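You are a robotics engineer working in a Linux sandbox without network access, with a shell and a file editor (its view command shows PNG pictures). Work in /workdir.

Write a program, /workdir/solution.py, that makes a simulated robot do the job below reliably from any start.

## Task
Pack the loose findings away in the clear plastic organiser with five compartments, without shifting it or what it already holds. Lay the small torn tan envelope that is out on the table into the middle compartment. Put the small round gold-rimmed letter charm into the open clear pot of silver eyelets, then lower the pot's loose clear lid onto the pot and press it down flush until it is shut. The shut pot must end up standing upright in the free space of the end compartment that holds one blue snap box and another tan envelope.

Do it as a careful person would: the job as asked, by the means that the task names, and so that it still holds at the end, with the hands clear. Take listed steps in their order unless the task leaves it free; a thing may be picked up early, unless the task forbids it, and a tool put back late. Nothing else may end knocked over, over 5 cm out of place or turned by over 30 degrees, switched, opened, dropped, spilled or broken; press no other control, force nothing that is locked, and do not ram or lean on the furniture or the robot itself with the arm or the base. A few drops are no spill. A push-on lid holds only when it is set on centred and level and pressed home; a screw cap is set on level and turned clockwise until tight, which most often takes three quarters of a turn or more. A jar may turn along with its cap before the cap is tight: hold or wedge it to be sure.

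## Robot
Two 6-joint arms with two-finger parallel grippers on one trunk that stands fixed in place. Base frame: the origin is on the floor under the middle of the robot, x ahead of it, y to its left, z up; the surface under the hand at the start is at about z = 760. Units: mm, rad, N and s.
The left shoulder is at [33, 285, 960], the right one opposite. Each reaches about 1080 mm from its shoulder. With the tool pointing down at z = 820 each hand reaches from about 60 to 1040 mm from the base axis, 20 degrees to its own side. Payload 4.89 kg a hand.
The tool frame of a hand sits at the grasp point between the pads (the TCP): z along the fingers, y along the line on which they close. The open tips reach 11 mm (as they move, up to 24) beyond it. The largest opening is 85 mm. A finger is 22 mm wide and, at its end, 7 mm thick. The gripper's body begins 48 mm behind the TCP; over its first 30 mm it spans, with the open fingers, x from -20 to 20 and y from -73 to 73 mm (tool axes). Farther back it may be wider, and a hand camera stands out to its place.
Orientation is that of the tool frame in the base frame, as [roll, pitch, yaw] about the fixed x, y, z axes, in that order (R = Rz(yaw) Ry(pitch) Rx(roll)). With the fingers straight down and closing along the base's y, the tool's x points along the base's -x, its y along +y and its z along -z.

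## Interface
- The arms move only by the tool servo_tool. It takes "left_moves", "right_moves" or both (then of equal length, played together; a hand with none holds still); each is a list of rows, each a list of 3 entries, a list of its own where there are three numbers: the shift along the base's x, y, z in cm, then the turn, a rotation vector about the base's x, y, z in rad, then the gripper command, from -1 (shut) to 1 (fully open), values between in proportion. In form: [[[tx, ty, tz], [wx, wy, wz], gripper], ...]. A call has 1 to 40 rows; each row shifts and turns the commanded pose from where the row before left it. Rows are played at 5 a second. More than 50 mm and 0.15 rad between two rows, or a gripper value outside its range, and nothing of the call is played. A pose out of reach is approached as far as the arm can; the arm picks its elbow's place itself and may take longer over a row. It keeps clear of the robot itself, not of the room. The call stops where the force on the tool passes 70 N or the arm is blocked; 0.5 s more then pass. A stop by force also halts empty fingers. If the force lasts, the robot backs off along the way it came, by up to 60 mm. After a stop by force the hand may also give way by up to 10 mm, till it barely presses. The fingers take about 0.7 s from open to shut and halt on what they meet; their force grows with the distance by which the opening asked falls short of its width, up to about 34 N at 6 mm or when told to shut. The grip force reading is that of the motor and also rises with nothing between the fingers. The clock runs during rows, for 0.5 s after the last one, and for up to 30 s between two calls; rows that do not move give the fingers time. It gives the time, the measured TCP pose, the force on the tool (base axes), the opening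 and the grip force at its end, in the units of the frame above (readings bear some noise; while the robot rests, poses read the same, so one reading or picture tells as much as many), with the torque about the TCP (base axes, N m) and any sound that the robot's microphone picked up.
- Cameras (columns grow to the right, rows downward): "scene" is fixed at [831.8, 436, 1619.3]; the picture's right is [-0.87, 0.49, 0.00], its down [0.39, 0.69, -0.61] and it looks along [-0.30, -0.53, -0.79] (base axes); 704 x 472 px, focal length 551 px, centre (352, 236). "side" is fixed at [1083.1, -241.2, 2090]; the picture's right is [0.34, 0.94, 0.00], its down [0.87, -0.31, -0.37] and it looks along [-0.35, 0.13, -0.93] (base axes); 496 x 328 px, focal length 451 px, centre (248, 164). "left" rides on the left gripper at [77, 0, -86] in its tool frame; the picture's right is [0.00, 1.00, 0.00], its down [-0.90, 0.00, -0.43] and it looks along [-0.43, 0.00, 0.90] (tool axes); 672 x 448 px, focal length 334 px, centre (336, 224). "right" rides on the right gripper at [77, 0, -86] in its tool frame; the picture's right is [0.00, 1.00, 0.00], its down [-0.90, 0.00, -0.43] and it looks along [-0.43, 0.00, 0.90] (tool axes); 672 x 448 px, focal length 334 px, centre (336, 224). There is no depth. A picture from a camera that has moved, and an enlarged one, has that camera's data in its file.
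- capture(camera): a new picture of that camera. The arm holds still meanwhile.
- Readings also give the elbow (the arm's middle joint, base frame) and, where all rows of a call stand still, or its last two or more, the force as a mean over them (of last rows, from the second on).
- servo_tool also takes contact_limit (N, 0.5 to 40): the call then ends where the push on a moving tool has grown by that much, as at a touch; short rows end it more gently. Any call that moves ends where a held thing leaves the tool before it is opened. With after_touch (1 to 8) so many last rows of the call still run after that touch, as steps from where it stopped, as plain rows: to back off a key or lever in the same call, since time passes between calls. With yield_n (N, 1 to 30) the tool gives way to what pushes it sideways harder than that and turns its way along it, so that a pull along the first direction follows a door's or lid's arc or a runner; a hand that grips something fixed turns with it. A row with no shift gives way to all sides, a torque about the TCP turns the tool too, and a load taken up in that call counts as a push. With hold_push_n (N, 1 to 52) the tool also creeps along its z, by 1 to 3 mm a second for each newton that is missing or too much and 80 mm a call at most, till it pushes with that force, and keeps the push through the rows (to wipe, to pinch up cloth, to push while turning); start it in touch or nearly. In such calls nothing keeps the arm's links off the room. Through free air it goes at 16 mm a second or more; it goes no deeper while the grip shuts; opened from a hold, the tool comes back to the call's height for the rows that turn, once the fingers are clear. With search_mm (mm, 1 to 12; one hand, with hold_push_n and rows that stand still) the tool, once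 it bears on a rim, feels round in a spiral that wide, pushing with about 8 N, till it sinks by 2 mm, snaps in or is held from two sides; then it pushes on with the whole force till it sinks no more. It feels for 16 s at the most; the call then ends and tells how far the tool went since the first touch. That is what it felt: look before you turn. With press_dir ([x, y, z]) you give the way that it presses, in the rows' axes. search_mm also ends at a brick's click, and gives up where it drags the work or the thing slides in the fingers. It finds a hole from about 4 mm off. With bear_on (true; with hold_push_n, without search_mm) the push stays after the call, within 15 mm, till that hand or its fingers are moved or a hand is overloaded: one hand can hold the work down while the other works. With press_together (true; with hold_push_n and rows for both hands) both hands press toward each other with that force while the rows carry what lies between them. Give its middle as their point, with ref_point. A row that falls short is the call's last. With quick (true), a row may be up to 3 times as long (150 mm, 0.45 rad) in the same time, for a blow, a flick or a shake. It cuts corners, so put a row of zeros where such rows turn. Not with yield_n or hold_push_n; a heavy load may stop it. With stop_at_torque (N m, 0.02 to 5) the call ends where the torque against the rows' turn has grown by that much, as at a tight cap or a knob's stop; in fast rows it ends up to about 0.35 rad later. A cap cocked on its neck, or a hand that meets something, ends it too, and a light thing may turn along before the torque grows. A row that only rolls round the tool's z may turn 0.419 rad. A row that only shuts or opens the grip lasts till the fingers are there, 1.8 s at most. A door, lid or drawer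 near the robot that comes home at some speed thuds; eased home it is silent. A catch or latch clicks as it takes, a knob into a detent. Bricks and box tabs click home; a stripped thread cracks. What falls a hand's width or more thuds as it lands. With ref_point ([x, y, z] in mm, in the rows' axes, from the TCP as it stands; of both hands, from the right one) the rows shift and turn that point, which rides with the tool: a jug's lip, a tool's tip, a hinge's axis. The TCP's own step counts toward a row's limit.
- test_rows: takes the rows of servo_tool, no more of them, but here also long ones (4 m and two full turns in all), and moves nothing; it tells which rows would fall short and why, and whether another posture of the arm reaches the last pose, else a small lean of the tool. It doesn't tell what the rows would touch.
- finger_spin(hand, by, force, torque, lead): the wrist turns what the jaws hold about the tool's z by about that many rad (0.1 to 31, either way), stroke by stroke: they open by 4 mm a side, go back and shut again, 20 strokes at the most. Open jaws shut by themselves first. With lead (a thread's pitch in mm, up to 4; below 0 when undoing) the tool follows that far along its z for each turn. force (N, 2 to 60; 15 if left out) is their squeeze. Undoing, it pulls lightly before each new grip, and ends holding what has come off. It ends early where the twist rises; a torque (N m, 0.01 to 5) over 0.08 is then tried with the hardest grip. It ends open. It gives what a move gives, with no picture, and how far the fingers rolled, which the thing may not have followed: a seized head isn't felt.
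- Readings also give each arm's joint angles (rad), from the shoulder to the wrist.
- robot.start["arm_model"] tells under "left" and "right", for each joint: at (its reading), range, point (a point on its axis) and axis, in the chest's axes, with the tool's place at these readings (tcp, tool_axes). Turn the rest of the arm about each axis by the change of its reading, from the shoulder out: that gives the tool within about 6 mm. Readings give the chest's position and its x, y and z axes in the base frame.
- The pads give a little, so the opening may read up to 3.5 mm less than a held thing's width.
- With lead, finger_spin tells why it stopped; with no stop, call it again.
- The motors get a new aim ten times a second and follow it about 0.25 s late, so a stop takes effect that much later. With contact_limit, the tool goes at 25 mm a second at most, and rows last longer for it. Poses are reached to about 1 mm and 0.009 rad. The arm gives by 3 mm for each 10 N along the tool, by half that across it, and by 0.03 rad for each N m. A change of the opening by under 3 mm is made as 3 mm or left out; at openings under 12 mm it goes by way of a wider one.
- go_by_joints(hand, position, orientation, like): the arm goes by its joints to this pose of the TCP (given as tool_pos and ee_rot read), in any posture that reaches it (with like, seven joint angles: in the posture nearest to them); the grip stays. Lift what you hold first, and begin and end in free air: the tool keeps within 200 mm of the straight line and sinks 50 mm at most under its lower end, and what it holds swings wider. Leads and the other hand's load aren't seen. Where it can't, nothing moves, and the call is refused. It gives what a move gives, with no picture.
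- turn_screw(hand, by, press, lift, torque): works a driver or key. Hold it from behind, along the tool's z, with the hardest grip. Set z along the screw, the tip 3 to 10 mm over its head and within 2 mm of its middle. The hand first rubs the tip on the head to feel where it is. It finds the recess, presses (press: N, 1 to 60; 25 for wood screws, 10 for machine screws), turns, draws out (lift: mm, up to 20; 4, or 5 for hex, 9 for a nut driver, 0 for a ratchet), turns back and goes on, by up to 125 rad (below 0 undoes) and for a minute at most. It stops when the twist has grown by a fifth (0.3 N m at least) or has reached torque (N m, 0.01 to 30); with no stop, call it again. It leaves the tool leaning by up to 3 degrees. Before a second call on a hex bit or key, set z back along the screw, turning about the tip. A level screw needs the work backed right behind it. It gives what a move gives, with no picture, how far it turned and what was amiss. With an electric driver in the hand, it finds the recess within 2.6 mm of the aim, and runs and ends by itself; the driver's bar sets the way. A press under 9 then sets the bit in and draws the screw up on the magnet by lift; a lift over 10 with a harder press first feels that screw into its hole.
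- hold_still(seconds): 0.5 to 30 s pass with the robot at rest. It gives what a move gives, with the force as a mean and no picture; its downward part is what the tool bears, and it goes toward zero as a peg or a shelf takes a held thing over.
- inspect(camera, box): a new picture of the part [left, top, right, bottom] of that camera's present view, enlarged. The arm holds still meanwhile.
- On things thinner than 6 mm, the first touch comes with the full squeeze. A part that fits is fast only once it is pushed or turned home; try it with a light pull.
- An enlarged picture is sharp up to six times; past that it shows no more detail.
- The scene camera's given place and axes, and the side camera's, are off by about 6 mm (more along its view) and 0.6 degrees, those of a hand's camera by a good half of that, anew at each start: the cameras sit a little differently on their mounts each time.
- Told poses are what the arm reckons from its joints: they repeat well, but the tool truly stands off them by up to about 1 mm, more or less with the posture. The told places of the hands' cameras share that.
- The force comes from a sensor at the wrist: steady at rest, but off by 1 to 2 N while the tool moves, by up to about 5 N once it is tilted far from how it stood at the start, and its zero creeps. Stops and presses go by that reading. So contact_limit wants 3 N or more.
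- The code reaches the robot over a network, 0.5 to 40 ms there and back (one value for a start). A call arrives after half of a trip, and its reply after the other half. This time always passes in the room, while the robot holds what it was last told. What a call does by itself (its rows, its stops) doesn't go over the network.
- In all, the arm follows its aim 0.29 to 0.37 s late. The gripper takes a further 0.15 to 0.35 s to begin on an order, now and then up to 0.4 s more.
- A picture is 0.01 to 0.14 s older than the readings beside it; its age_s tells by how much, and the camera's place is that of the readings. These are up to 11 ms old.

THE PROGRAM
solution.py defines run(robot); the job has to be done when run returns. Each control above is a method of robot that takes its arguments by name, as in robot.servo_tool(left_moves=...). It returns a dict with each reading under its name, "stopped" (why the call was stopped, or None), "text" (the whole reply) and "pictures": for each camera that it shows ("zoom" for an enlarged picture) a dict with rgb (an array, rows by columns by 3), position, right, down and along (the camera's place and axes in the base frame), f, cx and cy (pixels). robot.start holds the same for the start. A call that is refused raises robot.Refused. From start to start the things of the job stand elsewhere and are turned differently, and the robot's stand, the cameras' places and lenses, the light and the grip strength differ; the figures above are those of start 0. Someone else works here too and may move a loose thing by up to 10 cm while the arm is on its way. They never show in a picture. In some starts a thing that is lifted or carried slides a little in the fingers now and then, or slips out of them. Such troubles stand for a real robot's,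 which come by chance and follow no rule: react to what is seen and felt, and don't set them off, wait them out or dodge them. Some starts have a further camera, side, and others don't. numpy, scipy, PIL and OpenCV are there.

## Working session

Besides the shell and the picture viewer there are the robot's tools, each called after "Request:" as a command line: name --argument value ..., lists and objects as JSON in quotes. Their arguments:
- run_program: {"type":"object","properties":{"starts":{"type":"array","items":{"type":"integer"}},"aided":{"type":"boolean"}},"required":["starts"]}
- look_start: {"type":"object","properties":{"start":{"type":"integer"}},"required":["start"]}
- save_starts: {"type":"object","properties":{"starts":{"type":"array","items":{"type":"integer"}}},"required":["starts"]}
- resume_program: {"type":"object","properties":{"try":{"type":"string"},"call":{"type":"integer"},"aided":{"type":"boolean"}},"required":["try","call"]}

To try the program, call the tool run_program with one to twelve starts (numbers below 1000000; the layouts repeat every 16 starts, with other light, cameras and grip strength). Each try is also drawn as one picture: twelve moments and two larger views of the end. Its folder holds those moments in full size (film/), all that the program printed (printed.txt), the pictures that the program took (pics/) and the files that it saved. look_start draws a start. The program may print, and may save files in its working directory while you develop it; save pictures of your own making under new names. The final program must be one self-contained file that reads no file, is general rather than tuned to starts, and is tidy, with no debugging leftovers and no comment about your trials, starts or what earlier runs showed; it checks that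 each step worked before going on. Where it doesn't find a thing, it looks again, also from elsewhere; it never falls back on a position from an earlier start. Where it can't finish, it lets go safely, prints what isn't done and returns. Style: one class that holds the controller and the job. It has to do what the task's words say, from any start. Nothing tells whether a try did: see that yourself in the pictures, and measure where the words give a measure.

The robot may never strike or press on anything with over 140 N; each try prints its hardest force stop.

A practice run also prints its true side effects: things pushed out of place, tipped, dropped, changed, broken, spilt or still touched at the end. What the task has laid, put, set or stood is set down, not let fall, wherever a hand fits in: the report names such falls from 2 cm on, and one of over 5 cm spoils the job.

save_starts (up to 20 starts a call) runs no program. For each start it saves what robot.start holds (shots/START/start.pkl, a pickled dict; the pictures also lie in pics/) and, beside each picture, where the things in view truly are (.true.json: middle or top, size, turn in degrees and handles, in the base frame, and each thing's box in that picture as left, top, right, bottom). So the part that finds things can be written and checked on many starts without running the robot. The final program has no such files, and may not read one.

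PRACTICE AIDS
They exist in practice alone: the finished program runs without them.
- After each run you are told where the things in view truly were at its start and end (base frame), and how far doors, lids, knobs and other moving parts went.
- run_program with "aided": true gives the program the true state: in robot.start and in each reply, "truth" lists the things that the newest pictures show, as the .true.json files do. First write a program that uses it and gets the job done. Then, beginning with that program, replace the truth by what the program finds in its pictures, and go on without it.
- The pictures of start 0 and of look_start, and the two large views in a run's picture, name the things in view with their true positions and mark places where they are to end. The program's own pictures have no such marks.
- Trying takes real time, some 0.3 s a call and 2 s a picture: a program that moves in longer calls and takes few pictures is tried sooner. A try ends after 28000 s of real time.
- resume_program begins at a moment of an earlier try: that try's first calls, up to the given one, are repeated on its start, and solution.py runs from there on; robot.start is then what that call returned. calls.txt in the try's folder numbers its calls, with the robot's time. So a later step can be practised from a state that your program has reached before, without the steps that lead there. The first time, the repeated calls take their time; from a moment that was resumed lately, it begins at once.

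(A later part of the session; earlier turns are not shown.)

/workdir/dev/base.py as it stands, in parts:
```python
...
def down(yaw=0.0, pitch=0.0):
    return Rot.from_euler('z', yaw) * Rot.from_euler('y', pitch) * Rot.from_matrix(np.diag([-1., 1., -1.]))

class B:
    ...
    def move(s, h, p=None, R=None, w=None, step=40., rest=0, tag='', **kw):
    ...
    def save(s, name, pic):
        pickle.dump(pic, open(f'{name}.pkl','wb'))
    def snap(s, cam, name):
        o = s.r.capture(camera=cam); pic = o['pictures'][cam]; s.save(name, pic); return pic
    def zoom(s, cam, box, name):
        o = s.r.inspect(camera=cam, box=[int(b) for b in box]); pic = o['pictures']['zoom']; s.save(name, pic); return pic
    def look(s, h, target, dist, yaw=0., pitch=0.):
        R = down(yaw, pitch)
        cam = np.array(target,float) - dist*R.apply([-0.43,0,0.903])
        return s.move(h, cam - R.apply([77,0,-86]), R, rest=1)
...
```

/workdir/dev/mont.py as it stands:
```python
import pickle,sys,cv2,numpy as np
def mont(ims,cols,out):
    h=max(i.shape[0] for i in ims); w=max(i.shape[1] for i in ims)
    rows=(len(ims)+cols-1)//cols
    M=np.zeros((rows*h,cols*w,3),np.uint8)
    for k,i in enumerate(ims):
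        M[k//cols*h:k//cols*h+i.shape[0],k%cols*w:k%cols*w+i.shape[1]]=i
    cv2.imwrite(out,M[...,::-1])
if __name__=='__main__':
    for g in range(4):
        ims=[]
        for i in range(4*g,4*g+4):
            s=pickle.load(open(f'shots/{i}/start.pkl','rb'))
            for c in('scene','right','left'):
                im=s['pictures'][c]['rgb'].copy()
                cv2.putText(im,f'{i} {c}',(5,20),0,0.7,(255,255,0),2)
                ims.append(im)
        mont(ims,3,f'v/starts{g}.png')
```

View /workdir/v/a.png

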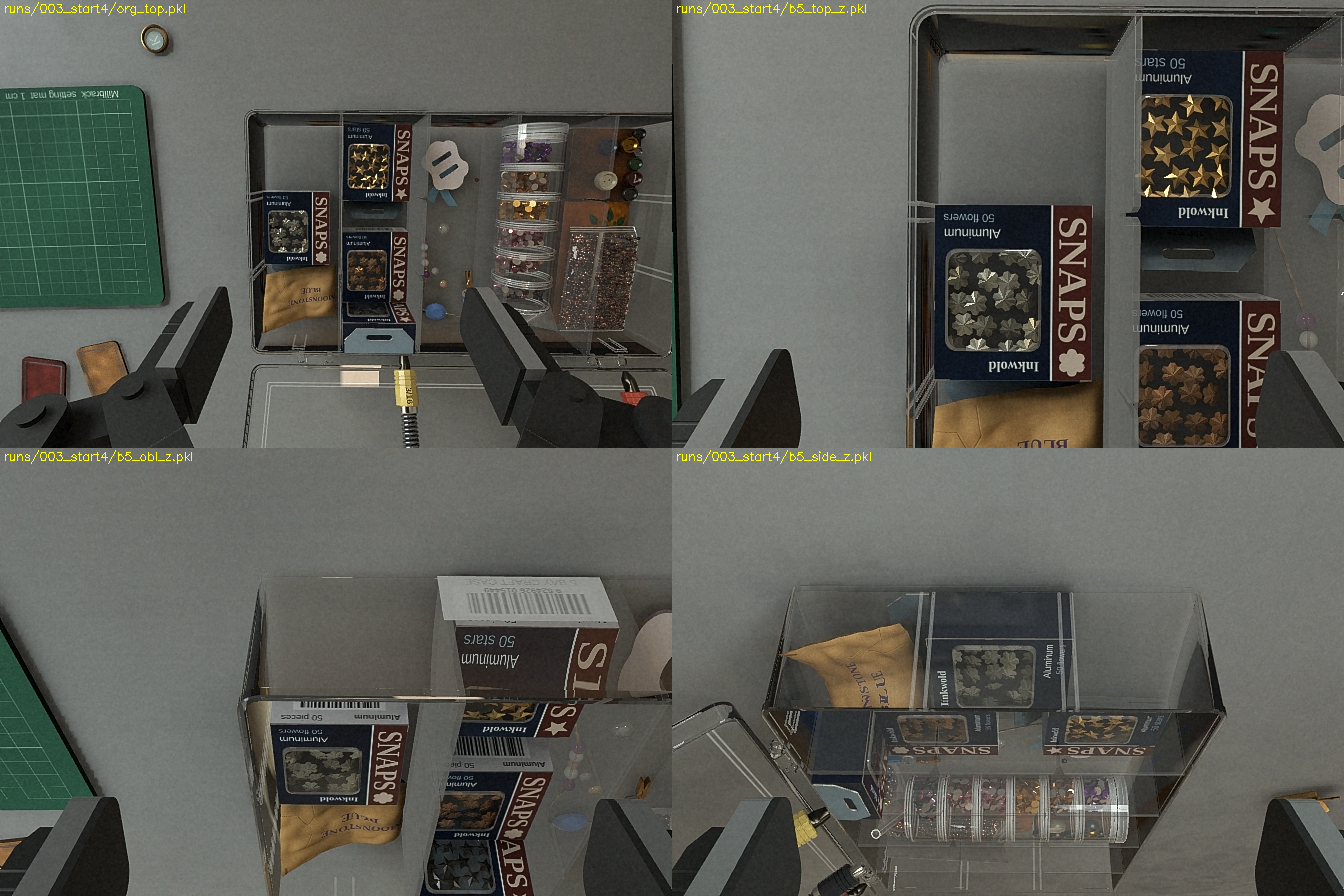

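View /workdir/v/b.png

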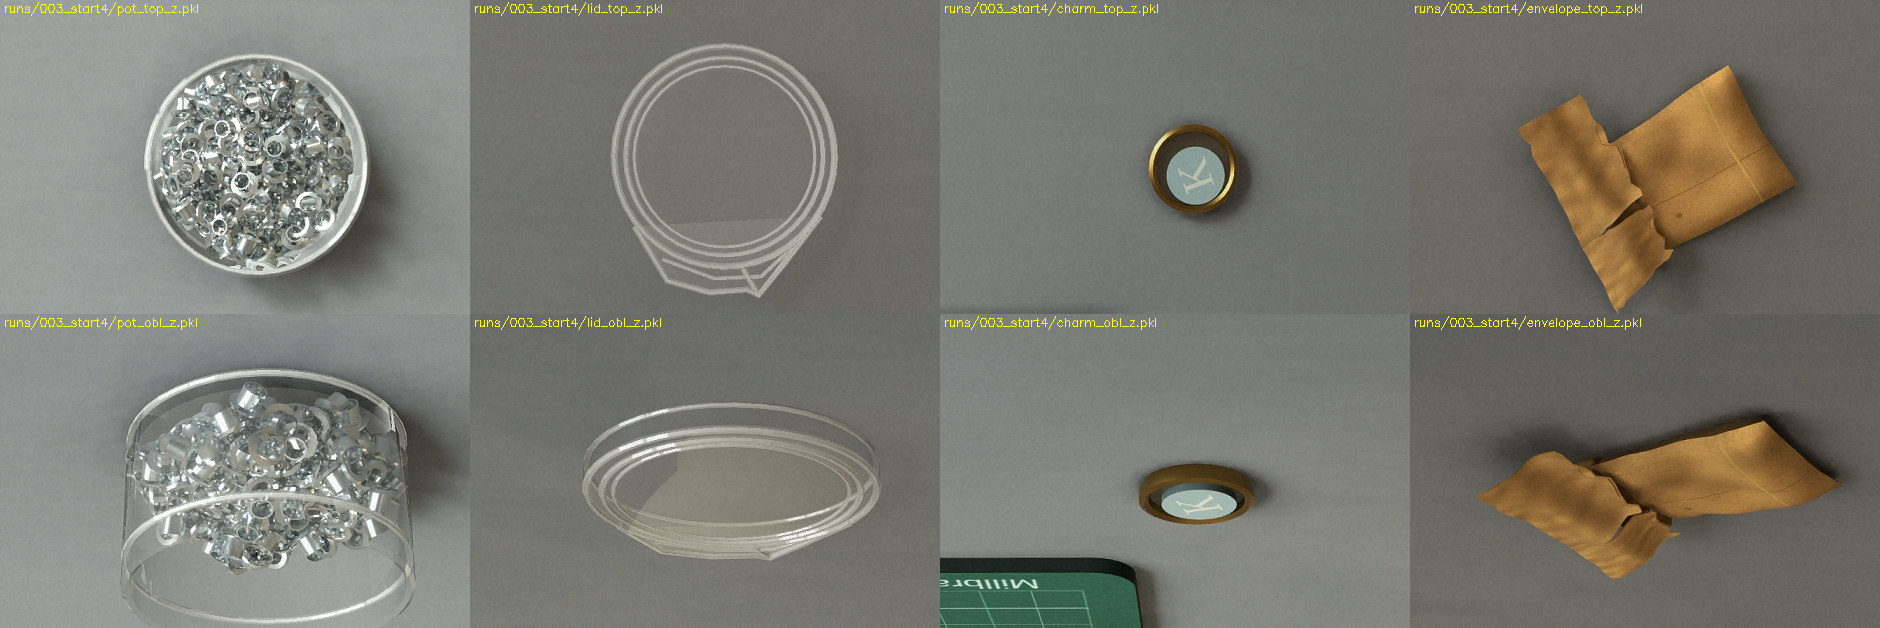

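```bash
cd /workdir; cat > dev/ba.py <<'E'
import sys,pickle,cv2,numpy as np,itertools
from scipy.optimize import least_squares
from scipy.spatial.transform import Rotation as Rot
def load(f): return pickle.load(open(f,'rb'))
def cam(p,d=np.zeros(6)):
    A=np.stack([p['right'],p['down'],p['along']],1)
    U,_,V=np.linalg.svd(A); A=U@V
    return p['position']+A@d[:3], A@Rot.from_rotvec(d[3:]).as_matrix()
def rays(p,uv,d):
    c,A=cam(p,d); uv=np.atleast_2d(uv)
    r=np.c_[(uv[:,0]+.5-p['cx'])/p['f'],(uv[:,1]+.5-p['cy'])/p['f'],np.ones(len(uv))]@A.T
    return c,r/np.linalg.norm(r,axis=1)[:,None]
def proj(p,X,d):
    c,A=cam(p,d); q=(np.asarray(X,float)-c)@A
    return np.stack([p['cx']-.5+p['f']*q[...,0]/q[...,2],p['cy']-.5+p['f']*q[...,1]/q[...,2]],-1)
def ortho(p,d,x0,x1,y0,y1,z,s):
    X,Y=np.meshgrid(np.arange(x0,x1,1/s),np.arange(y0,y1,1/s),indexing='ij')
    uv=proj(p,np.stack([X,Y,X*0+z],-1),d).astype(np.float32)
    return cv2.remap(p['rgb'],uv[...,0],uv[...,1],cv2.INTER_CUBIC)
def onplane(p,uv,z,d):
    c,r=rays(p,uv,d); return c+r*((z-c[2])/r[:,2])[:,None]
def tri(obs,d):
    A=np.zeros((3,3));b=np.zeros(3)
    for p,uv in obs:
        c,r=rays(p,np.array(uv,float),d); M=np.eye(3)-np.outer(r[0],r[0]); A+=M;b+=M@c
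    return np.linalg.solve(A,b)
def calib(P,box,z=775,s=2.5):
    sift=cv2.SIFT_create(contrastThreshold=0.02)
    F=[]
    d0=np.zeros(6)
    for p in P:
        o=ortho(p,d0,*box,z,s); k,de=sift.detectAndCompute(cv2.cvtColor(o,cv2.COLOR_RGB2GRAY),None)
        pt=np.array([q.pt for q in k])-0.25; W=np.c_[box[0]+pt[:,1]/s,box[2]+pt[:,0]/s,np.full(len(pt),z)]
        F.append((proj(p,W,d0),de,W))
    M=[]
    for i,j in itertools.combinations(range(len(P)),2):
        if np.linalg.norm(P[i]['position']-P[j]['position'])<5: continue
        m=[a for a,b in cv2.BFMatcher().knnMatch(F[i][1],F[j][1],k=2) if a.distance<0.7*b.distance and np.linalg.norm(F[i][2][a.queryIdx]-F[j][2][a.trainIdx])<40]
        if m: M.append((i,j,F[i][0][[a.queryIdx for a in m]],F[j][0][[a.trainIdx for a in m]]))
    def res(d):
        o=[]
        for i,j,a,b in M:
            c1,r1=rays(P[i],a,d);c2,r2=rays(P[j],b,d); n=np.cross(r1,r2); n/=np.linalg.norm(n,axis=1)[:,None]
            o.append(n@(c2-c1))
        return np.r_[np.concatenate(o),d[:3]/3*.3,d[3:]/0.006*.3]
    r=least_squares(res,np.zeros(6),loss='soft_l1',f_scale=.5,x_scale=[1,1,1,.003,.003,.003])
    r=least_squares(res,r.x,loss='cauchy',f_scale=.2,x_scale=[1,1,1,.003,.003,.003])
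    print([(i,j,len(a)) for i,j,a,b in M],np.median(abs(r.fun)),r.x.round(4))
    return r.x
if __name__=='__main__':
    R='runs/003_start4/'
    P=[load(R+n+'.pkl') for n in 'org_top org_top_z b5_top b5_top_z b5_obl b5_obl_z b5_side b5_side_z charm_top charm_obl'.split()]
    d=calib(P,(600,850,-330,250))
    np.save('dev/d3.npy',d)
    print(P[1]['cx'],P[1]['cy'],P[1]['f'])
E
python3 dev/ba.py
```

```text
[(0, 2, 284), (0, 3, 110), (0, 4, 52), (0, 5, 83), (0, 6, 22), (0, 7, 42), (0, 8, 26), (0, 9, 2), (1, 2, 126), (1, 3, 124), (1, 4, 27), (1, 5, 51), (1, 6, 5), (1, 7, 22), (2, 4, 55), (2, 5, 61), (2, 6, 17), (2, 7, 31), (2, 8, 37), (2, 9, 6), (3, 4, 14), (3, 5, 27), (3, 6, 4), (3, 7, 16), (3, 8, 1), (4, 6, 17), (4, 7, 16), (4, 8, 32), (4, 9, 8), (5, 6, 7), (5, 7, 17), (6, 8, 10), (6, 9, 3), (7, 8, 3), (8, 9, 3)] 0.14465523930596108 [-2.4421e+00 -3.3181e+00 -1.0128e+00 -8.0000e-04 -6.6000e-03 -5.0000e-04]
336.0 224.0 667.8
```

```bash
cd /workdir; cat > dev/m1.py <<'E'
import sys; sys.path.insert(0,'dev')
from ba import *
from mont import mont
R='runs/003_start4/'; d=np.load('dev/d3.npy')
t,o,s=[load(R+n+'.pkl') for n in('b5_top_z','b5_obl_z','b5_side_z')]
print('corner',tri([(t,(243,12)),(o,(243,252)),(s,(551,266))],d))
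print('box corner',tri([(t,(421,205)),(o,(408,273))],d), tri([(t,(420,380)),(o,(400,356))],d), tri([(t,(263,206)),(s,(402,191))],d))
print('floor corner',tri([(o,(261,130)),(s,(526,138))],d))
def grid(im,x0,y0,sc,ox,oy):
    im=im.copy()
    for x in range(-90,100,10):
        r=int((ox+x-x0)*sc); cv2.line(im,(0,r),(12,r),(255,255,0),1); cv2.putText(im,str(x),(14,r+4),0,.35,(255,255,0))
    for y in range(-90,200,10):
        c=int((oy+y-y0)*sc); cv2.line(im,(c,0),(c,8),(255,255,0),1); cv2.putText(im,str(y),(c-8,18),0,.35,(255,255,0))
    return im
ims=[grid(ortho(t,d,660,790,-50,40,z,5),660,-50,5,748,-9) for z in(762,784,820)]
mont(ims,3,'v/a.png')
E
python3 dev/m1.py
```

```text
corner [670.22225326 -37.19460859 811.19597167]
box corner [719.08594638  11.76948927 779.97897301] [771.8521707   12.07320358 781.43837043] [718.94765423 -35.8071001  781.11534765]
floor corner [672.0414748  -37.17551349 759.28477752]
```

View /workdir/v/a.png

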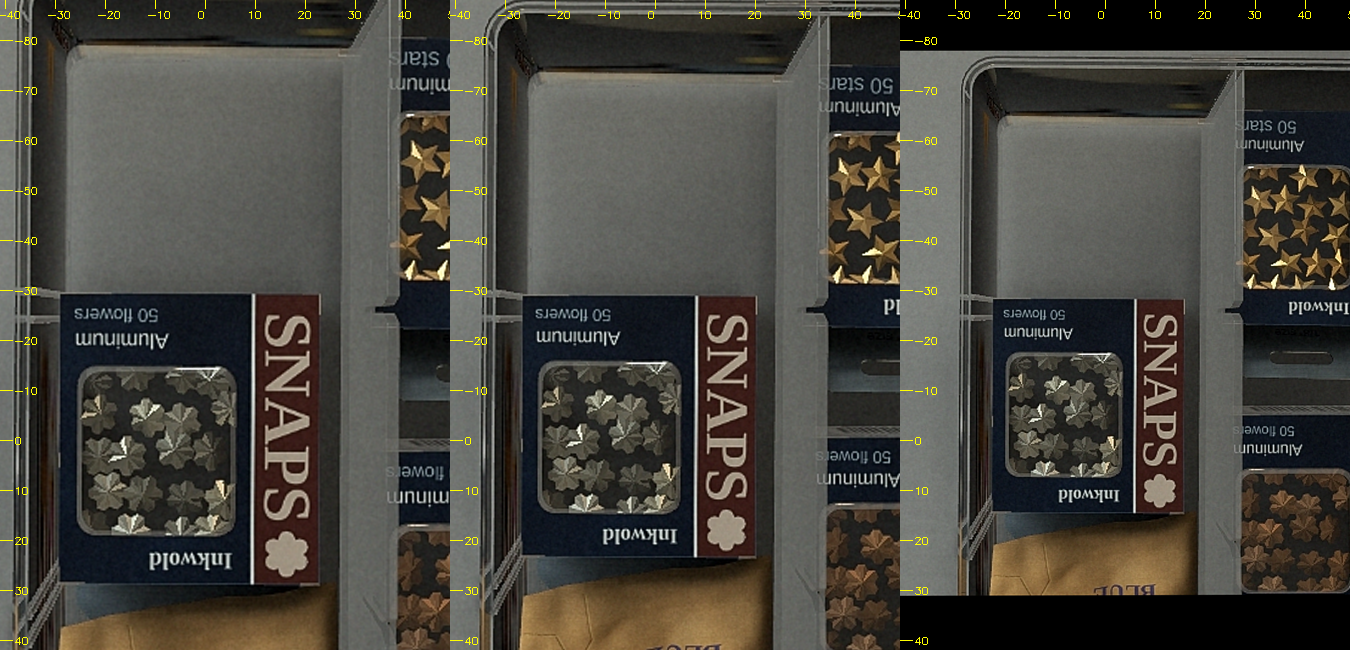

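```bash
cd /workdir; cat > dev/m2.py <<'E'
import json,glob,numpy as np,collections
D=collections.defaultdict(set)
for i in range(16):
    T={}
    for f in glob.glob(f'shots/{i}/pics/*.true.json'):
        for t in json.load(open(f))['things']: T[t['name']]=t
    o=np.array(T['organiser fifth bay']['top'])*[1,1,0]
    for n,t in T.items():
        if n in('torn envelope','letter charm','eyelet pot'): continue
        D[n].add((tuple((np.array(t.get('centre',t.get('top')))-o).astype(int).tolist()),tuple(map(int,t['size'])),t['yaw'],t.get('tilt'),tuple(t.get('foot_top_z',()))))
for n in sorted(D):
    if 'button' in n: continue
    print(n,D[n])
E
python3 dev/m2.py
```

```text
Traceback (most recent call last):
  File "/workdir/dev/m2.py", line 10, in <module>
    D[n].add((tuple((np.array(t.get('centre',t.get('top')))-o).astype(int).tolist()),tuple(map(int,t['size'])),t['yaw'],t.get('tilt'),tuple(t.get('foot_top_z',()))))
                                                                                                   ~^^^^^^^^
KeyError: 'size'
```

```bash
cd /workdir; sed -i "s/t\['size'\]/t.get('size',[])/; s/t\['yaw'\]/t.get('yaw')/; s/t.get('centre',t.get('top'))/t.get('centre',t.get('top',[0,0,0]))/" dev/m2.py; python3 dev/m2.py | cut -c1-200
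```

```text
amber gem jar {((-16, 162, 782), (39, 39, 23), -90.0, 90, (762.0, 801.0))}
black eyelet {((-14, -425, 770), (7, 7, 5), -90.0, 0, (768.0, 773.0))}
black star snap box {((65, 54, 790), (48, 54, 22), -90.0, 90, (763.0, 817.0))}
blue leather blank {((137, -299, 761), (36, 76, 2), -59.0, 0, (760.0, 762.0))}
brad box {((-49, 221, 767), (50, 51, 10), -90.0, 0, (762.0, 772.0)), ((-48, 221, 767), (50, 51, 10), -90.0, 0, (762.0, 772.0))}
brass eyelet {((9, -436, 770), (7, 7, 5), -90.0, 0, (768.0, 773.0))}
bronze flower snap box {((35, 54, 773), (48, 70, 22), -90.0, 0, (762.0, 783.0))}
eyelet dish {((2, -421, 772), (110, 110, 24), -90.0, 0, (760.0, 784.0))}
eyelet pot lid {((-195, 29, 762), (48, 54, 5), -90.0, 0, (760.0, 765.0))}
gem jar lid {((-69, 162, 782), (39, 39, 10), -90.0, 90, (762.0, 801.0))}
gold star snap box {((-41, 54, 773), (48, 67, 22), -91.0, 0, (762.0, 783.0))}
moonstone envelope {((51, -2, 777), (53, 48, 31), -90.0, 3, (760.0, 795.0))}
organiser fifth bay {((0, 0, 762), (53, 150), -90.0, None, ())}
organiser third bay {((0, 108, 762), (52, 150), -90.0, None, ())}
pewter flower snap box {((7, -3, 773), (48, 70, 22), -90.0, 0, (762.0, 783.0))}
press lever {((53, 599, 902), (), None, None, ())}
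purple gem jar {((-56, 162, 782), (39, 39, 23), -90.0, 90, (762.0, 801.0))}
ribbon slide {((-41, 107, 763), (36, 49, 2), -90.0, 0, (762.0, 764.0))}
seed bead bag {((36, 221, 788), (50, 83, 30), -90.0, 3, (771.0, 806.0))}
setting mat {((-18, -226, 761), (218, 168, 3), -89.0, 0, (760.0, 763.0)), ((-18, -226, 761), (218, 168, 3), -88.0, 0, (760.0, 763.0))}
sorting dish {((137, -421, 772), (110, 110, 24), -90.0, 0, (760.0, 784.0))}
tan leather blank {((137, -166, 761), (36, 76, 2), -77.0, 0, (760.0, 762.0))}
topaz gem jar {((-36, 162, 782), (39, 39, 23), -90.0, 90, (762.0, 801.0))}
```

```bash
cd /workdir; cat > dev/x2.py <<'E'
def ext(w): return 11+math.sqrt(57.5**2-(w/2-5.5)**2)-44
def run(robot):
    b = B(robot)
    T = {t['name']: t for t in robot.start['truth']}
    b.move('left', [400, 480, 1100])
    b5 = np.array(T['organiser fifth bay']['top'])*[1,1,0]
    print(robot.test_rows(right_moves=[[[30,50,-20],[0,0,0],1]])['text'])
    o=robot.test_rows(right_moves=[[[3,5,-2],[0,0,0],1]]); print(o)
    def probe(name,x,y,z,w,yaw,depth=14):
        h='right'
        b.move(h,[x,y,860],down(yaw),w=w)
        b.move(h,[x,y,z+ext(w)+8],rest=2)
        o=b.move(h,[x,y,z+ext(w)+8-depth],step=1.0,contact_limit=3)
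        o2=robot.hold_still(seconds=0.5)
        print('PROBE',name,'w',o['right_width'],'tip',round(o['right_tool_pos'][2]-ext(o['right_width']),2),o['right_force'],'then',o2['right_tool_pos'],round(o2['right_tool_pos'][2]-ext(o['right_width']),2),o2['right_force'],o['stopped'])
        b.move(h,[x,y,860])
    for w in (85,56,26,0): probe('table',560,-200,760,w,0)
    b.snap('right','f0')
    x,y,_=b5
    probe('front',x-76,y,812,0,0,20)
    probe('outer',x-45,y-27,812,0,0,20)
    probe('div',x-45,y+27,812,0,0,20)
    probe('box',x-5,y,783,0,0)
    probe('floor',x-52,y,762,0,1.57)
    k=0
    for yaw,pitch,dist in ((0,0.44,200),(1.57,0.44,200),(-1.57,0.44,200),(0,-0.3,230),(1.57,-0.3,230),(-1.57,-0.3,230),(2.6,0,220),(-2.6,0,220)):
        b.move('right',b.pos['right']*[1,1,0]+[0,0,930])
        b.look('right',[x-45,y+5,795],dist,yaw,pitch)
        b.snap('right',f'v{k}'); b.zoom('right',[168,112,504,336],f'v{k}z'); k+=1
E
cat dev/base.py dev/x2.py > solution.py
```

```text
(no output)
```

Request:
run_program --starts '[4]' --aided true

```text
start 4: the program ran to its end; ended at 106 s after 81 calls; force stops 0; side effects: none; picture: runs/004_start4/film.png
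truly, at the start (base frame, mm): torn envelope middle [543.0, 198.0, 765.0], turned -150.0 degrees; organiser third bay top [748.0, 99.0, 762.0], turned -90.0 degrees; letter charm middle [610.0, -116.0, 761.0], turned 41.0 degrees; eyelet pot middle [535.0, -336.0, 773.0], turned 47.0 degrees; organiser fifth bay top [748.0, -9.0, 762.0], turned -90.0 degrees; black eyelet middle [734.0, -434.0, 770.0], turned -90.0 degrees; eyelet dish middle [750.0, -430.0, 772.0], turned -90.0 degrees; gem jar lid middle [679.0, 153.0, 782.0], turned -90.0 degrees; setting mat middle [730.0, -235.0, 761.0], turned -88.0 degrees; purple gem jar middle [692.0, 153.0, 782.0], turned -90.0 degrees; eyelet pot lid middle [553.0, 20.0, 762.0], turned -90.0 degrees; sorting dish middle [885.0, -430.0, 772.0], turned -90.0 degrees; topaz gem jar middle [712.0, 153.0, 782.0], turned -90.0 degrees; navy button middle [687.0, 211.0, 774.0], turned -70.0 degrees; brass button middle [686.0, 225.0, 774.0], turned -70.0 degrees; amber gem jar middle [732.0, 153.0, 782.0], turned -90.0 degrees
truly, at the end (base frame, mm): torn envelope middle [543.0, 198.0, 765.0], turned -150.0 degrees; organiser third bay top [748.0, 99.0, 762.0], turned -90.0 degrees; letter charm middle [610.0, -116.0, 761.0], turned 41.0 degrees; eyelet pot middle [535.0, -336.0, 773.0], turned 47.0 degrees; organiser fifth bay top [748.0, -9.0, 762.0], turned -90.0 degrees; pewter flower snap box middle [755.0, -12.0, 773.0], turned -90.0 degrees; gold star snap box middle [707.0, 45.0, 773.0], turned -91.0 degrees; bronze flower snap box middle [783.0, 45.0, 773.0], turned -90.0 degrees; black star snap box middle [813.0, 45.0, 790.0], turned -90.0 degrees; moonstone envelope middle [799.0, -10.0, 777.0], turned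 -90.0 degrees; bead organiser middle [751.0, 100.0, 787.0], turned -90.0 degrees; yellow eyelet setter middle [865.0, 62.0, 840.0], turned -89.0 degrees; ribbon slide middle [707.0, 98.0, 763.0], turned -90.0 degrees; large clear cabochon middle [749.0, 101.0, 763.0], turned -90.0 degrees; beaded wire middle [774.0, 99.0, 765.0], turned -91.0 degrees; honey cabochon middle [794.0, 103.0, 763.0], turned -90.0 degrees
truly, parts that move: bead scale tare button slides from 0 (shut) to 2 (open) mm: -0 at the start, -0 to -0 on the way, -0 at the end; yellow setter grip slides from 0 (shut) to 40 (open) mm: -0 at the start, -0 to -0 on the way, -0 at the end
 [0.0, -0.2, -0.5] T [0.02, 0.0, 0.01] w 0.0 19.6 stop None t 73.5 []
 right aim [696.  -9. 930.] at [696.2, -9.3, 929.4] [3.137, 0.0, -1.573] F [-0.4, 0.1, -0.1] T [0.0, -0.05, 0.0] w 0.0 19.0 stop None t 74.5 []
 right aim [735.2  -4.  884.4] at [735.2, -4.0, 884.0] [-3.136, -0.442, -3.136] F [0.1, -0.4, -0.9] T [0.06, 0.08, -0.01] w 0.0 19.7 stop None t 77.7 []
 right aim [735.2  -4.  930. ] at [735.7, -3.8, 929.7] [-3.138, -0.441, -3.135] F [1.0, -0.2, -1.4] T [0.04, 0.25, -0.02] w 0.0 18.9 stop None t 79.0 []
SHORT
 right aim [703.   28.2 884.4] at [727.9, 0.6, 921.5] [3.138, -0.434, -2.878] F [0.7, -0.8, -0.7] T [0.11, 0.13, -0.04] w 0.0 19.2 stop None t 80.3 []
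 right aim [7.279e+02 6.000e-01 9.300e+02] at [726.8, -0.4, 929.6] [3.138, -0.431, -2.878] F [1.0, -0.6, -1.2] T [0.06, 0.23, -0.05] w 0.0 19.6 stop None t 81.2 []
 right aim [703.  -36.2 884.4] at [703.0, -36.1, 884.4] [3.141, -0.44, 1.573] F [0.3, 0.9, -0.3] T [-0.08, 0.02, 0.01] w 0.0 20.4 stop None t 84.8 []
 right aim [703.  -36.2 930. ] at [702.7, -36.0, 929.0] [3.141, -0.438, 1.573] F [0.2, 0.7, -0.7] T [-0.03, 0.01, -0.01] w 0.0 19.6 stop None t 86.0 []
 right aim [646.1  -4.  904.8] at [645.8, -3.9, 904.5] [-3.138, 0.295, -3.14] F [0.0, 0.0, 0.6] T [0.0, 0.01, 0.01] w 0.0 18.8 stop None t 89.4 []
 right aim [646.1  -4.  930. ] at [645.4, -4.0, 929.7] [3.141, 0.3, 3.142] F [-0.3, -0.1, 0.2] T [0.0, -0.04, 0.0] w 0.0 19.6 stop None t 90.4 []
 right aim [703.  -60.9 904.8] at [702.0, -60.4, 904.7] [-3.136, 0.3, -1.567] F [-0.2, 0.9, -0.4] T [-0.1, -0.04, -0.01] w 0.0 19.4 stop None t 93.6 []
 right aim [703.  -60.9 930. ] at [701.8, -60.5, 930.0] [-3.136, 0.3, -1.567] F [-0.2, 0.7, -0.6] T [-0.07, -0.03, -0.01] w 0.0 19.0 stop None t 94.5 []
 right aim [703.   52.9 904.8] at [702.2, 52.6, 904.9] [-3.136, 0.305, 1.578] F [-0.1, -1.0, -0.1] T [0.1, -0.02, 0.02] w 0.0 19.6 stop None t 100.0 []
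 right aim [703.   52.9 930. ] at [702.0, 52.6, 929.7] [-3.136, 0.305, 1.579] F [0.3, -0.6, -0.1] T [0.07, 0.04, -0.02] w 0.0 18.7 stop None t 100.9 []
SHORT
 right aim [718.1 -13.1 907.7] at [710.4, 18.4, 919.1] [3.065, 0.154, 0.532] F [0.0, 0.1, 0.1] T [-0.02, 0.01, 0.01] w 0.0 19.3 stop None t 103.4 []
 right aim [710.4  18.4 930. ] at [710.2, 18.5, 929.2] [3.065, 0.154, 0.534] F [0.1, -0.6, -0.4] T [0.07, 0.01, -0.01] w 0.0 19.4 stop None t 104.3 []
 right aim [718.1   5.1 907.7] at [718.0, 5.2, 907.5] [3.142, -0.005, 0.539] F [0.2, 0.1, -0.2] T [-0.01, 0.02, 0.0] w 0.0 19.6 stop None t 105.5 []
```

```bash
cd /workdir; R=$(ls -d runs/* | tail -1); grep -v " aim " $R/printed.txt | cut -c1-400
```

```text
right hand would fall short: row 1 (row 1: joint 3 at its end (1 is at the shoulder); short by 161.0 mm and 0.0 rad; no clear posture reaches the last pose from here)
{'stopped': None, 'text': 'every row is in reach', 'every row is in reach': '', 'truth': [{'name': 'torn envelope', 'centre': [543.0, 198.0, 765.0], 'size': [44.0, 47.0, 9.0], 'yaw': -150.0, 'tilt': 0, 'foot_top_z': [760.0, 769.0]}, {'name': 'organiser third bay', 'top': [748.0, 99.0, 762.0], 'size': [52.0, 150.0], 'yaw': -90.0}, {'name': 'letter charm', 'centre': [610.0, -116.0, 761.0], 'size': [
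SHORT
PROBE table w 85.3 tip 759.81 [-0.1, -0.5, 1.3] then [560.0, -200.0, 770.7] 759.81 [0.1, -0.1, 1.4] stopped in row 10 (right hand): the force on the tool changed by as much as was asked; the commanded pose now lies on the row's line, as far along as the tool got
SHORT
PROBE table w 56.4 tip 759.77 [0.2, -0.4, 0.5] then [560.4, -199.8, 779.6] 759.77 [0.0, -0.3, 0.0] stopped in row 11 (right hand): the force on the tool changed by as much as was asked; the commanded pose now lies on the row's line, as far along as the tool got
SHORT
PROBE table w 26.5 tip 759.62 [-0.2, 0.0, 1.2] then [560.1, -200.3, 783.6] 759.62 [-0.2, -0.1, 0.5] stopped in row 11 (right hand): the force on the tool changed by as much as was asked; the commanded pose now lies on the row's line, as far along as the tool got
SHORT
PROBE table w 0.0 tip 759.56 [0.0, -0.1, 1.5] then [559.7, -199.7, 783.8] 759.56 [0.2, -0.4, 1.3] stopped in row 10 (right hand): the force on the tool changed by as much as was asked; the commanded pose now lies on the row's line, as far along as the tool got
SHORT
PROBE front w 0.0 tip 812.16 [-0.3, 0.2, 1.0] then [672.3, -9.1, 836.4] 812.16 [-0.5, 0.2, 0.9] stopped in row 11 (right hand): the force on the tool changed by as much as was asked; the commanded pose now lies on the row's line, as far along as the tool got
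SHORT
PROBE outer w 0.0 tip 812.06 [-0.1, 0.3, 1.4] then [703.0, -36.5, 836.3] 812.06 [0.0, -0.1, 0.4] stopped in row 11 (right hand): the force on the tool changed by as much as was asked; the commanded pose now lies on the row's line, as far along as the tool got
SHORT
PROBE div w 0.0 tip 812.06 [-0.2, 0.0, 1.2] then [703.4, 18.3, 836.3] 812.06 [-0.2, -0.2, 0.5] stopped in row 12 (right hand): the force on the tool changed by as much as was asked; the commanded pose now lies on the row's line, as far along as the tool got
SHORT
PROBE box w 0.0 tip 782.96 [0.1, 0.0, 0.9] then [742.8, -9.0, 807.3] 783.06 [-0.2, 0.0, 0.8] stopped in row 11 (right hand): the force on the tool changed by as much as was asked; the commanded pose now lies on the row's line, as far along as the tool got
SHORT
PROBE floor w 0.0 tip 767.86 [0.3, 0.2, 0.7] then [696.1, -9.3, 792.2] 767.96 [-0.1, 0.2, 0.6] stopped in row 5 (right hand): the force on the tool changed by as much as was asked; the commanded pose now lies on the row's line, as far along as the tool got
SHORT
SHORT
```

```bash
cd /workdir; cat > dev/m1.py <<'E'
import sys; sys.path.insert(0,'dev')
from ba import *
from mont import mont
R='runs/004_start4/'
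P=[load(R+f'v{k}{z}.pkl') for k in range(8) for z in('','z')]
d=calib(P,(600,850,-200,200)); np.save('dev/d4.npy',d)
def grid(im,x0,y0,sc,ox,oy):
    im=im.copy()
    for x in range(-90,100,5):
        r=int((ox+x-x0)*sc); cv2.line(im,(0,r),(12,r),(255,255,0),1); cv2.putText(im,str(x),(14,r+4),0,.35,(255,255,0))
    for y in range(-90,200,5):
        c=int((oy+y-y0)*sc); cv2.line(im,(c,0),(c,8),(255,255,0),1)
        if y%10==0: cv2.putText(im,str(y),(c-8,18),0,.35,(255,255,0))
    return im
ims=[grid(ortho(P[k],d,663,730,-45,30,z,7),663,-45,7,748,-9) for z in(812.4,783.4) for k in(1,7,11)]
mont(ims,3,'v/a.png')
E
python3 dev/m1.py | tail -1 | sed 's/.*)\]//'
```

```text
 0.17739595176405737 [-3.7237e+00 -1.7056e+00 -2.8350e+00  4.1000e-03 -2.4000e-03 -6.8000e-03]
```

View /workdir/v/a.png

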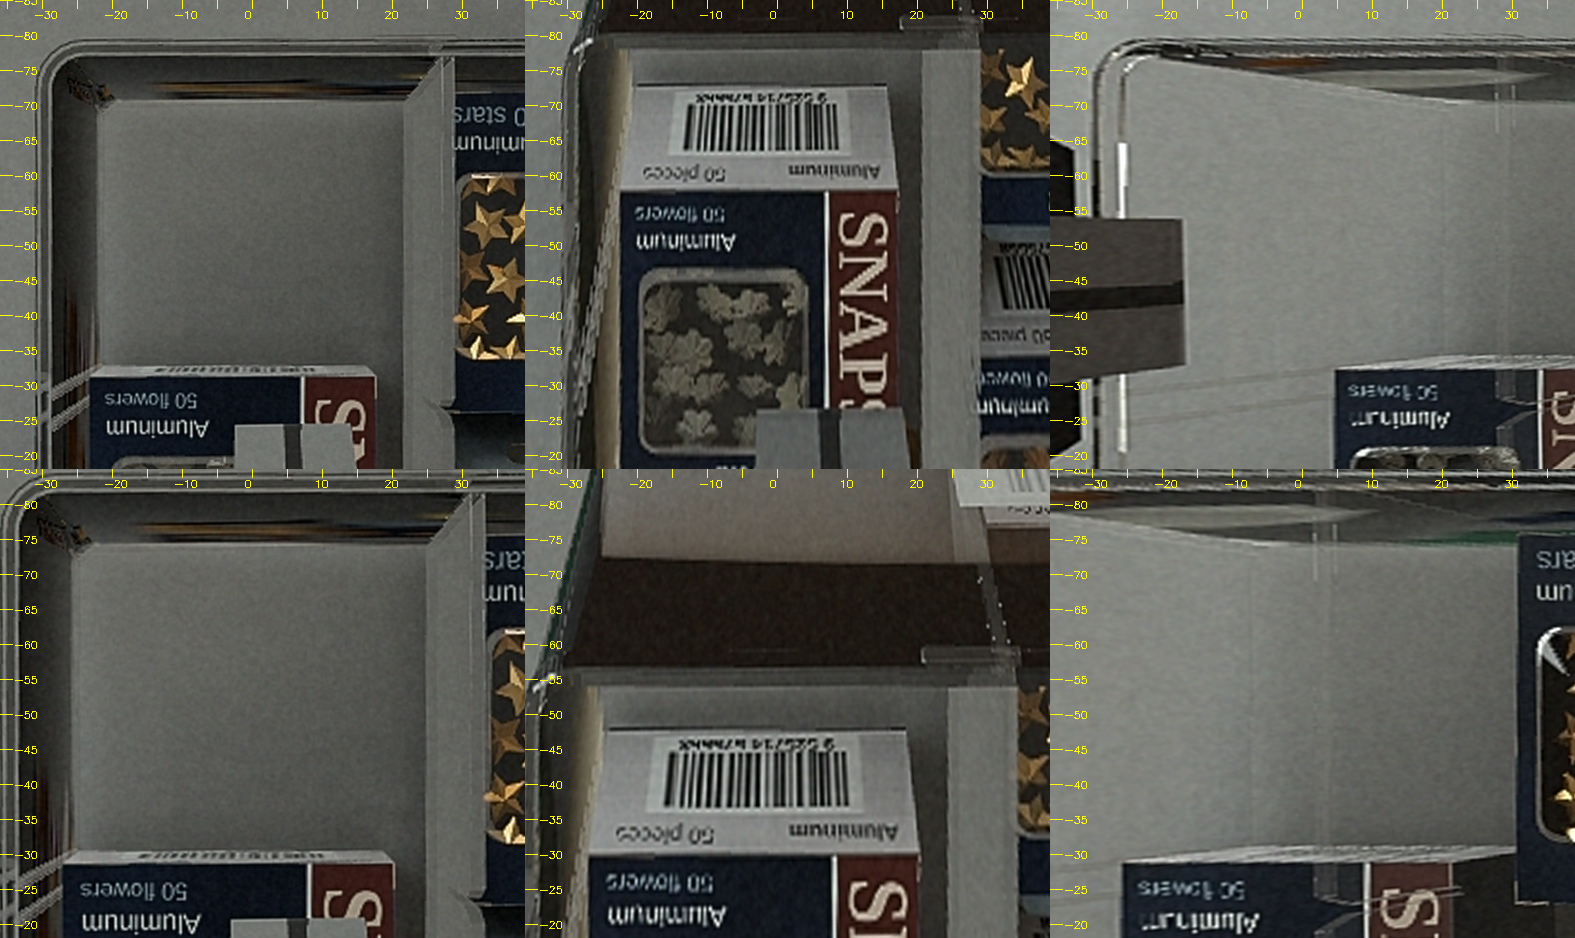

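```bash
cd /workdir; cat >> dev/base.py <<'E'
def ext(w): return 10.7+math.sqrt(57.5**2-(w/2-5.5)**2)-44
def tr(o,*names):
    for t in o.get('truth',[]):
        if any(n in t['name'] for n in names): print('   TRUE',t['name'],t.get('centre'),t.get('yaw'),t.get('tilt'),t.get('foot_top_z'))
def extra(o):
    for l in o['text'].split('\n'):
        if not l.startswith(('left_','right_','chest','clock','right joints','left joints')): print('   TXT',l[:200])
E
cat > dev/x3.py <<'E'
def run(robot):
    b = B(robot); h='right'
    T = {t['name']: t for t in robot.start['truth']}
    b.move('left', [400, 480, 1100])
    pot=np.array(T['eyelet pot']['centre'][:2]); lid=np.array(T['eyelet pot lid']['centre'][:2])-[3,0]; ch=np.array(T['letter charm']['centre'][:2])
    def grip(w,tag):
        o=b.move(h,w=w,rest=3,tag=tag); extra(o); return o
    def pinch(c,yaw,wo,w,wc,tip,tag):
        b.move(h,[*c,850],down(yaw),w=wo)
        b.move(h,[*c,tip+ext(w)],step=20,rest=2)
        return grip(wc,'##'+tag)
    # charm
    pinch(ch,0,30,19,14,760.6,'charm')
    b.move(h,[*ch,850],rest=1,tag='##lifted'); b.zoom(h,[252,280,420,392],'charm_held')
    b.move(h,[*pot,850]); b.move(h,[*pot,789+ext(19)],rest=1); b.zoom(h,[224,280,448,430],'charm_over')
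    o=b.move(h,[*pot,762+ext(19)],step=2,contact_limit=3,tag='##charm down'); extra(o)
    b.move(h,b.pos[h]+[0,0,1])
    grip(23,'##rel'); b.move(h,[*pot,850],rest=1); o=robot.capture(camera=h); tr(o,'charm','eyelet pot'); b.zoom(h,[252,180,420,292],'charm_in')
    # centre pot
    pinch(pot,1.571,60,45,43,770,'pot x'); grip(60,''); b.move(h,[*pot,850])
    pinch(pot,0,60,45,43,770,'pot y'); grip(60,''); b.move(h,[*pot,850])
    pinch(lid+[3,0],1.571,66,48,44,760.6,'lid x'); b.zoom(h,[224,280,448,430],'lid_x'); grip(66,''); b.move(h,[*lid,850])
    pinch(lid,0,60,48,46,760.8,'lid y')
    b.move(h,[*lid,850],rest=1,tag='##lifted'); b.zoom(h,[224,280,448,430],'lid_held')
    b.move(h,[*pot,850]); b.move(h,[*pot,793+ext(48)],rest=1); b.zoom(h,[224,280,448,430],'lid_over')
    o=b.move(h,[*pot,780+ext(48)],step=1,contact_limit=3,tag='##lid down'); extra(o)
    for k in range(10):
        o=b.move(h,b.pos[h]-[0,0,1],rest=3,tag='##push'); extra(o)
    b.zoom(h,[224,280,448,430],'lid_on')
    b.move(h,b.pos[h]+[0,0,9],rest=2,tag='##back')
    grip(60,''); b.move(h,[*pot,850]); o=robot.capture(camera=h); tr(o,'charm','eyelet pot'); b.zoom(h,[252,180,420,292],'shut')
E
cat dev/base.py dev/x3.py > solution.py; cat > dev/p.sh <<'E'
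#!/bin/bash
R=$(ls -d /workdir/runs/* | tail -${1:-1} | head -1); echo $R; grep -E '##|TRUE|TXT|Error|Traceback' $R/printed.txt | sed -E 's/ right aim//; s/ left aim//; s/ \[\]$//; s/stop None//; s/the force on the tool changed.*got//; s/T \[[^]]*\]//' | cut -c1-220
E
chmod +x dev/p.sh
```

```text
(no output)
```

Request:
run_program --starts '[4]' --aided true

```text
start 4: the program ran to its end; ended at 86 s after 56 calls; force stops 0; side effects: eyelet pot was dropped, not set down; eyelet pot was let fall 5 cm into its place; picture: runs/005_start4/film.png
truly, at the start (base frame, mm): torn envelope middle [543.0, 198.0, 765.0], turned -150.0 degrees; organiser third bay top [748.0, 99.0, 762.0], turned -90.0 degrees; letter charm middle [610.0, -116.0, 761.0], turned 41.0 degrees; eyelet pot middle [535.0, -336.0, 773.0], turned 47.0 degrees; organiser fifth bay top [748.0, -9.0, 762.0], turned -90.0 degrees; black eyelet middle [734.0, -434.0, 770.0], turned -90.0 degrees; eyelet dish middle [750.0, -430.0, 772.0], turned -90.0 degrees; gem jar lid middle [679.0, 153.0, 782.0], turned -90.0 degrees; setting mat middle [730.0, -235.0, 761.0], turned -88.0 degrees; purple gem jar middle [692.0, 153.0, 782.0], turned -90.0 degrees; eyelet pot lid middle [553.0, 20.0, 762.0], turned -90.0 degrees; sorting dish middle [885.0, -430.0, 772.0], turned -90.0 degrees; topaz gem jar middle [712.0, 153.0, 782.0], turned -90.0 degrees; navy button middle [687.0, 211.0, 774.0], turned -70.0 degrees; brass button middle [686.0, 225.0, 774.0], turned -70.0 degrees; amber gem jar middle [732.0, 153.0, 782.0], turned -90.0 degrees
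truly, at the end (base frame, mm): torn envelope middle [543.0, 198.0, 765.0], turned -150.0 degrees; organiser third bay top [748.0, 99.0, 762.0], turned -90.0 degrees; letter charm middle [610.0, -116.0, 761.0], turned 40.0 degrees; eyelet pot middle [507.0, -334.0, 773.0], turned 95.0 degrees; organiser fifth bay top [748.0, -9.0, 762.0], turned -90.0 degrees; eyelet pot lid middle [540.0, -339.0, 776.0], turned -91.0 degrees; setting mat middle [730.0, -235.0, 761.0], turned -88.0 degrees; eyelet dish middle [750.0, -430.0, 772.0], turned -90.0 degrees; blue leather blank middle [885.0, -308.0, 761.0], turned -59.0 degrees; sorting dish middle [885.0, -430.0, 772.0], turned -90.0 degrees; red leather blank middle [899.0, -234.0, 761.0], turned -98.0 degrees; pewter flower snap box middle [755.0, -12.0, 773.0], turned -90.0 degrees; tan leather blank middle [885.0, -175.0, 761.0], turned -77.0 degrees; bead scale middle [750.0, -660.0, 769.0], turned -90.0 degrees; bead scale tare button middle [664.0, -715.0, 779.0], slid to -0.0 (shut 0.0, open 2.0); gold star snap box middle [707.0, 45.0, 773.0], turned -91.0 degrees
truly, parts that move: bead scale tare button slides from 0 (shut) to 2 (open) mm: -0 at the start, -0 to -0 on the way, -0 at the end
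 on the row's line, as far along as the tool got t 67.6 []
   TXT stopped in row 12 (right hand): the force on the tool changed by as much as was asked; the commanded pose now lies on the row's line, as far along as the tool got
##push right aim [ 534.9 -336.   804.2] at [535.0, -336.0, 805.1] [-3.142, 0.0, -3.138] F [-0.3, 0.0, 2.7] T [0.05, -0.03, 0.0] w 47.9 17.8 stop None t 69.1 []
##push right aim [ 534.9 -336.   803.2] at [535.2, -335.9, 804.9] [3.14, 0.0, -3.138] F [-0.1, -0.1, 5.6] T [0.07, 0.04, 0.01] w 47.9 17.6 stop None t 70.5 []
##push right aim [ 534.9 -336.   802.2] at [534.9, -336.2, 804.3] [3.14, 0.002, -3.138] F [0.3, -0.2, 6.8] T [0.08, 0.05, 0.01] w 47.9 17.4 stop None t 71.9 []
##push right aim [ 534.9 -336.   801.2] at [535.1, -336.1, 803.5] [3.14, 0.0, -3.138] F [-0.2, 0.0, 6.5] T [0.09, 0.05, 0.0] w 47.9 16.9 stop None t 73.4 []
##push right aim [ 534.9 -336.   800.2] at [535.3, -335.6, 802.6] [3.14, 0.002, -3.14] F [0.9, 0.2, 6.5] T [0.12, 0.08, -0.01] w 47.9 17.6 stop None t 74.8 []
##push right aim [ 534.9 -336.   799.2] at [535.5, -335.7, 801.6] [-3.142, 0.002, -3.138] F [-0.9, -0.4, 6.6] T [0.09, 0.04, 0.01] w 47.9 16.9 stop None t 76.2 []
##push right aim [ 534.9 -336.   798.2] at [535.4, -336.1, 800.8] [3.14, 0.002, -3.138] F [0.3, 0.2, 6.1] T [0.12, 0.01, 0.0] w 47.9 17.3 stop None t 77.7 []
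##push right aim [ 534.9 -336.   797.2] at [535.4, -335.8, 799.9] [-3.142, 0.003, -3.138] F [0.7, -0.3, 7.4] T [0.09, -0.01, 0.01] w 47.9 17.5 stop None t 79.1 []
##push right aim [ 534.9 -336.   796.2] at [535.4, -336.2, 799.3] [-3.142, 0.003, -3.14] F [1.5, -0.3, 7.1] T [0.0, 0.0, 0.01] w 47.9 17.0 stop None t 80.6 []
##push right aim [ 534.9 -336.   795.2] at [535.6, -335.7, 798.5] [-3.142, 0.003, -3.138] F [1.6, 0.2, 8.0] T [-0.02, 0.0, 0.01] w 47.9 17.8 stop None t 82.0 []
##back right aim [ 534.9 -336.   804.2] at [534.1, -335.6, 804.2] [-3.142, 0.002, -3.138] F [0.0, 0.1, -0.3] T [-0.03, 0.0, 0.0] w 47.9 17.4 stop None t 83.3 []
 right aim [ 534.9 -336.   804.2] at [534.2, -335.6, 804.2] [-3.142, 0.002, -3.138] F [-0.2, 0.0, -0.2] T [-0.01, -0.03, 0.0] w 59.8 0.0 stop None t 85.1 []
 right aim [ 535. -336.  850.] at [534.6, -336.2, 850.3] [-3.142, 0.002, -3.138] F [-0.4, 0.2, -0.1] T [-0.04, -0.05, 0.0] w 59.8 0.0 stop None t 86.2 []
   TRUE letter charm [610.0, -116.0, 761.0] 40.0 0 [760.0, 763.0]
   TRUE eyelet pot [507.0, -334.0, 773.0] 95.0 0 [760.0, 787.0]
   TRUE eyelet pot lid [540.0, -339.0, 776.0] -91.0 41 [754.0, 799.0]
```

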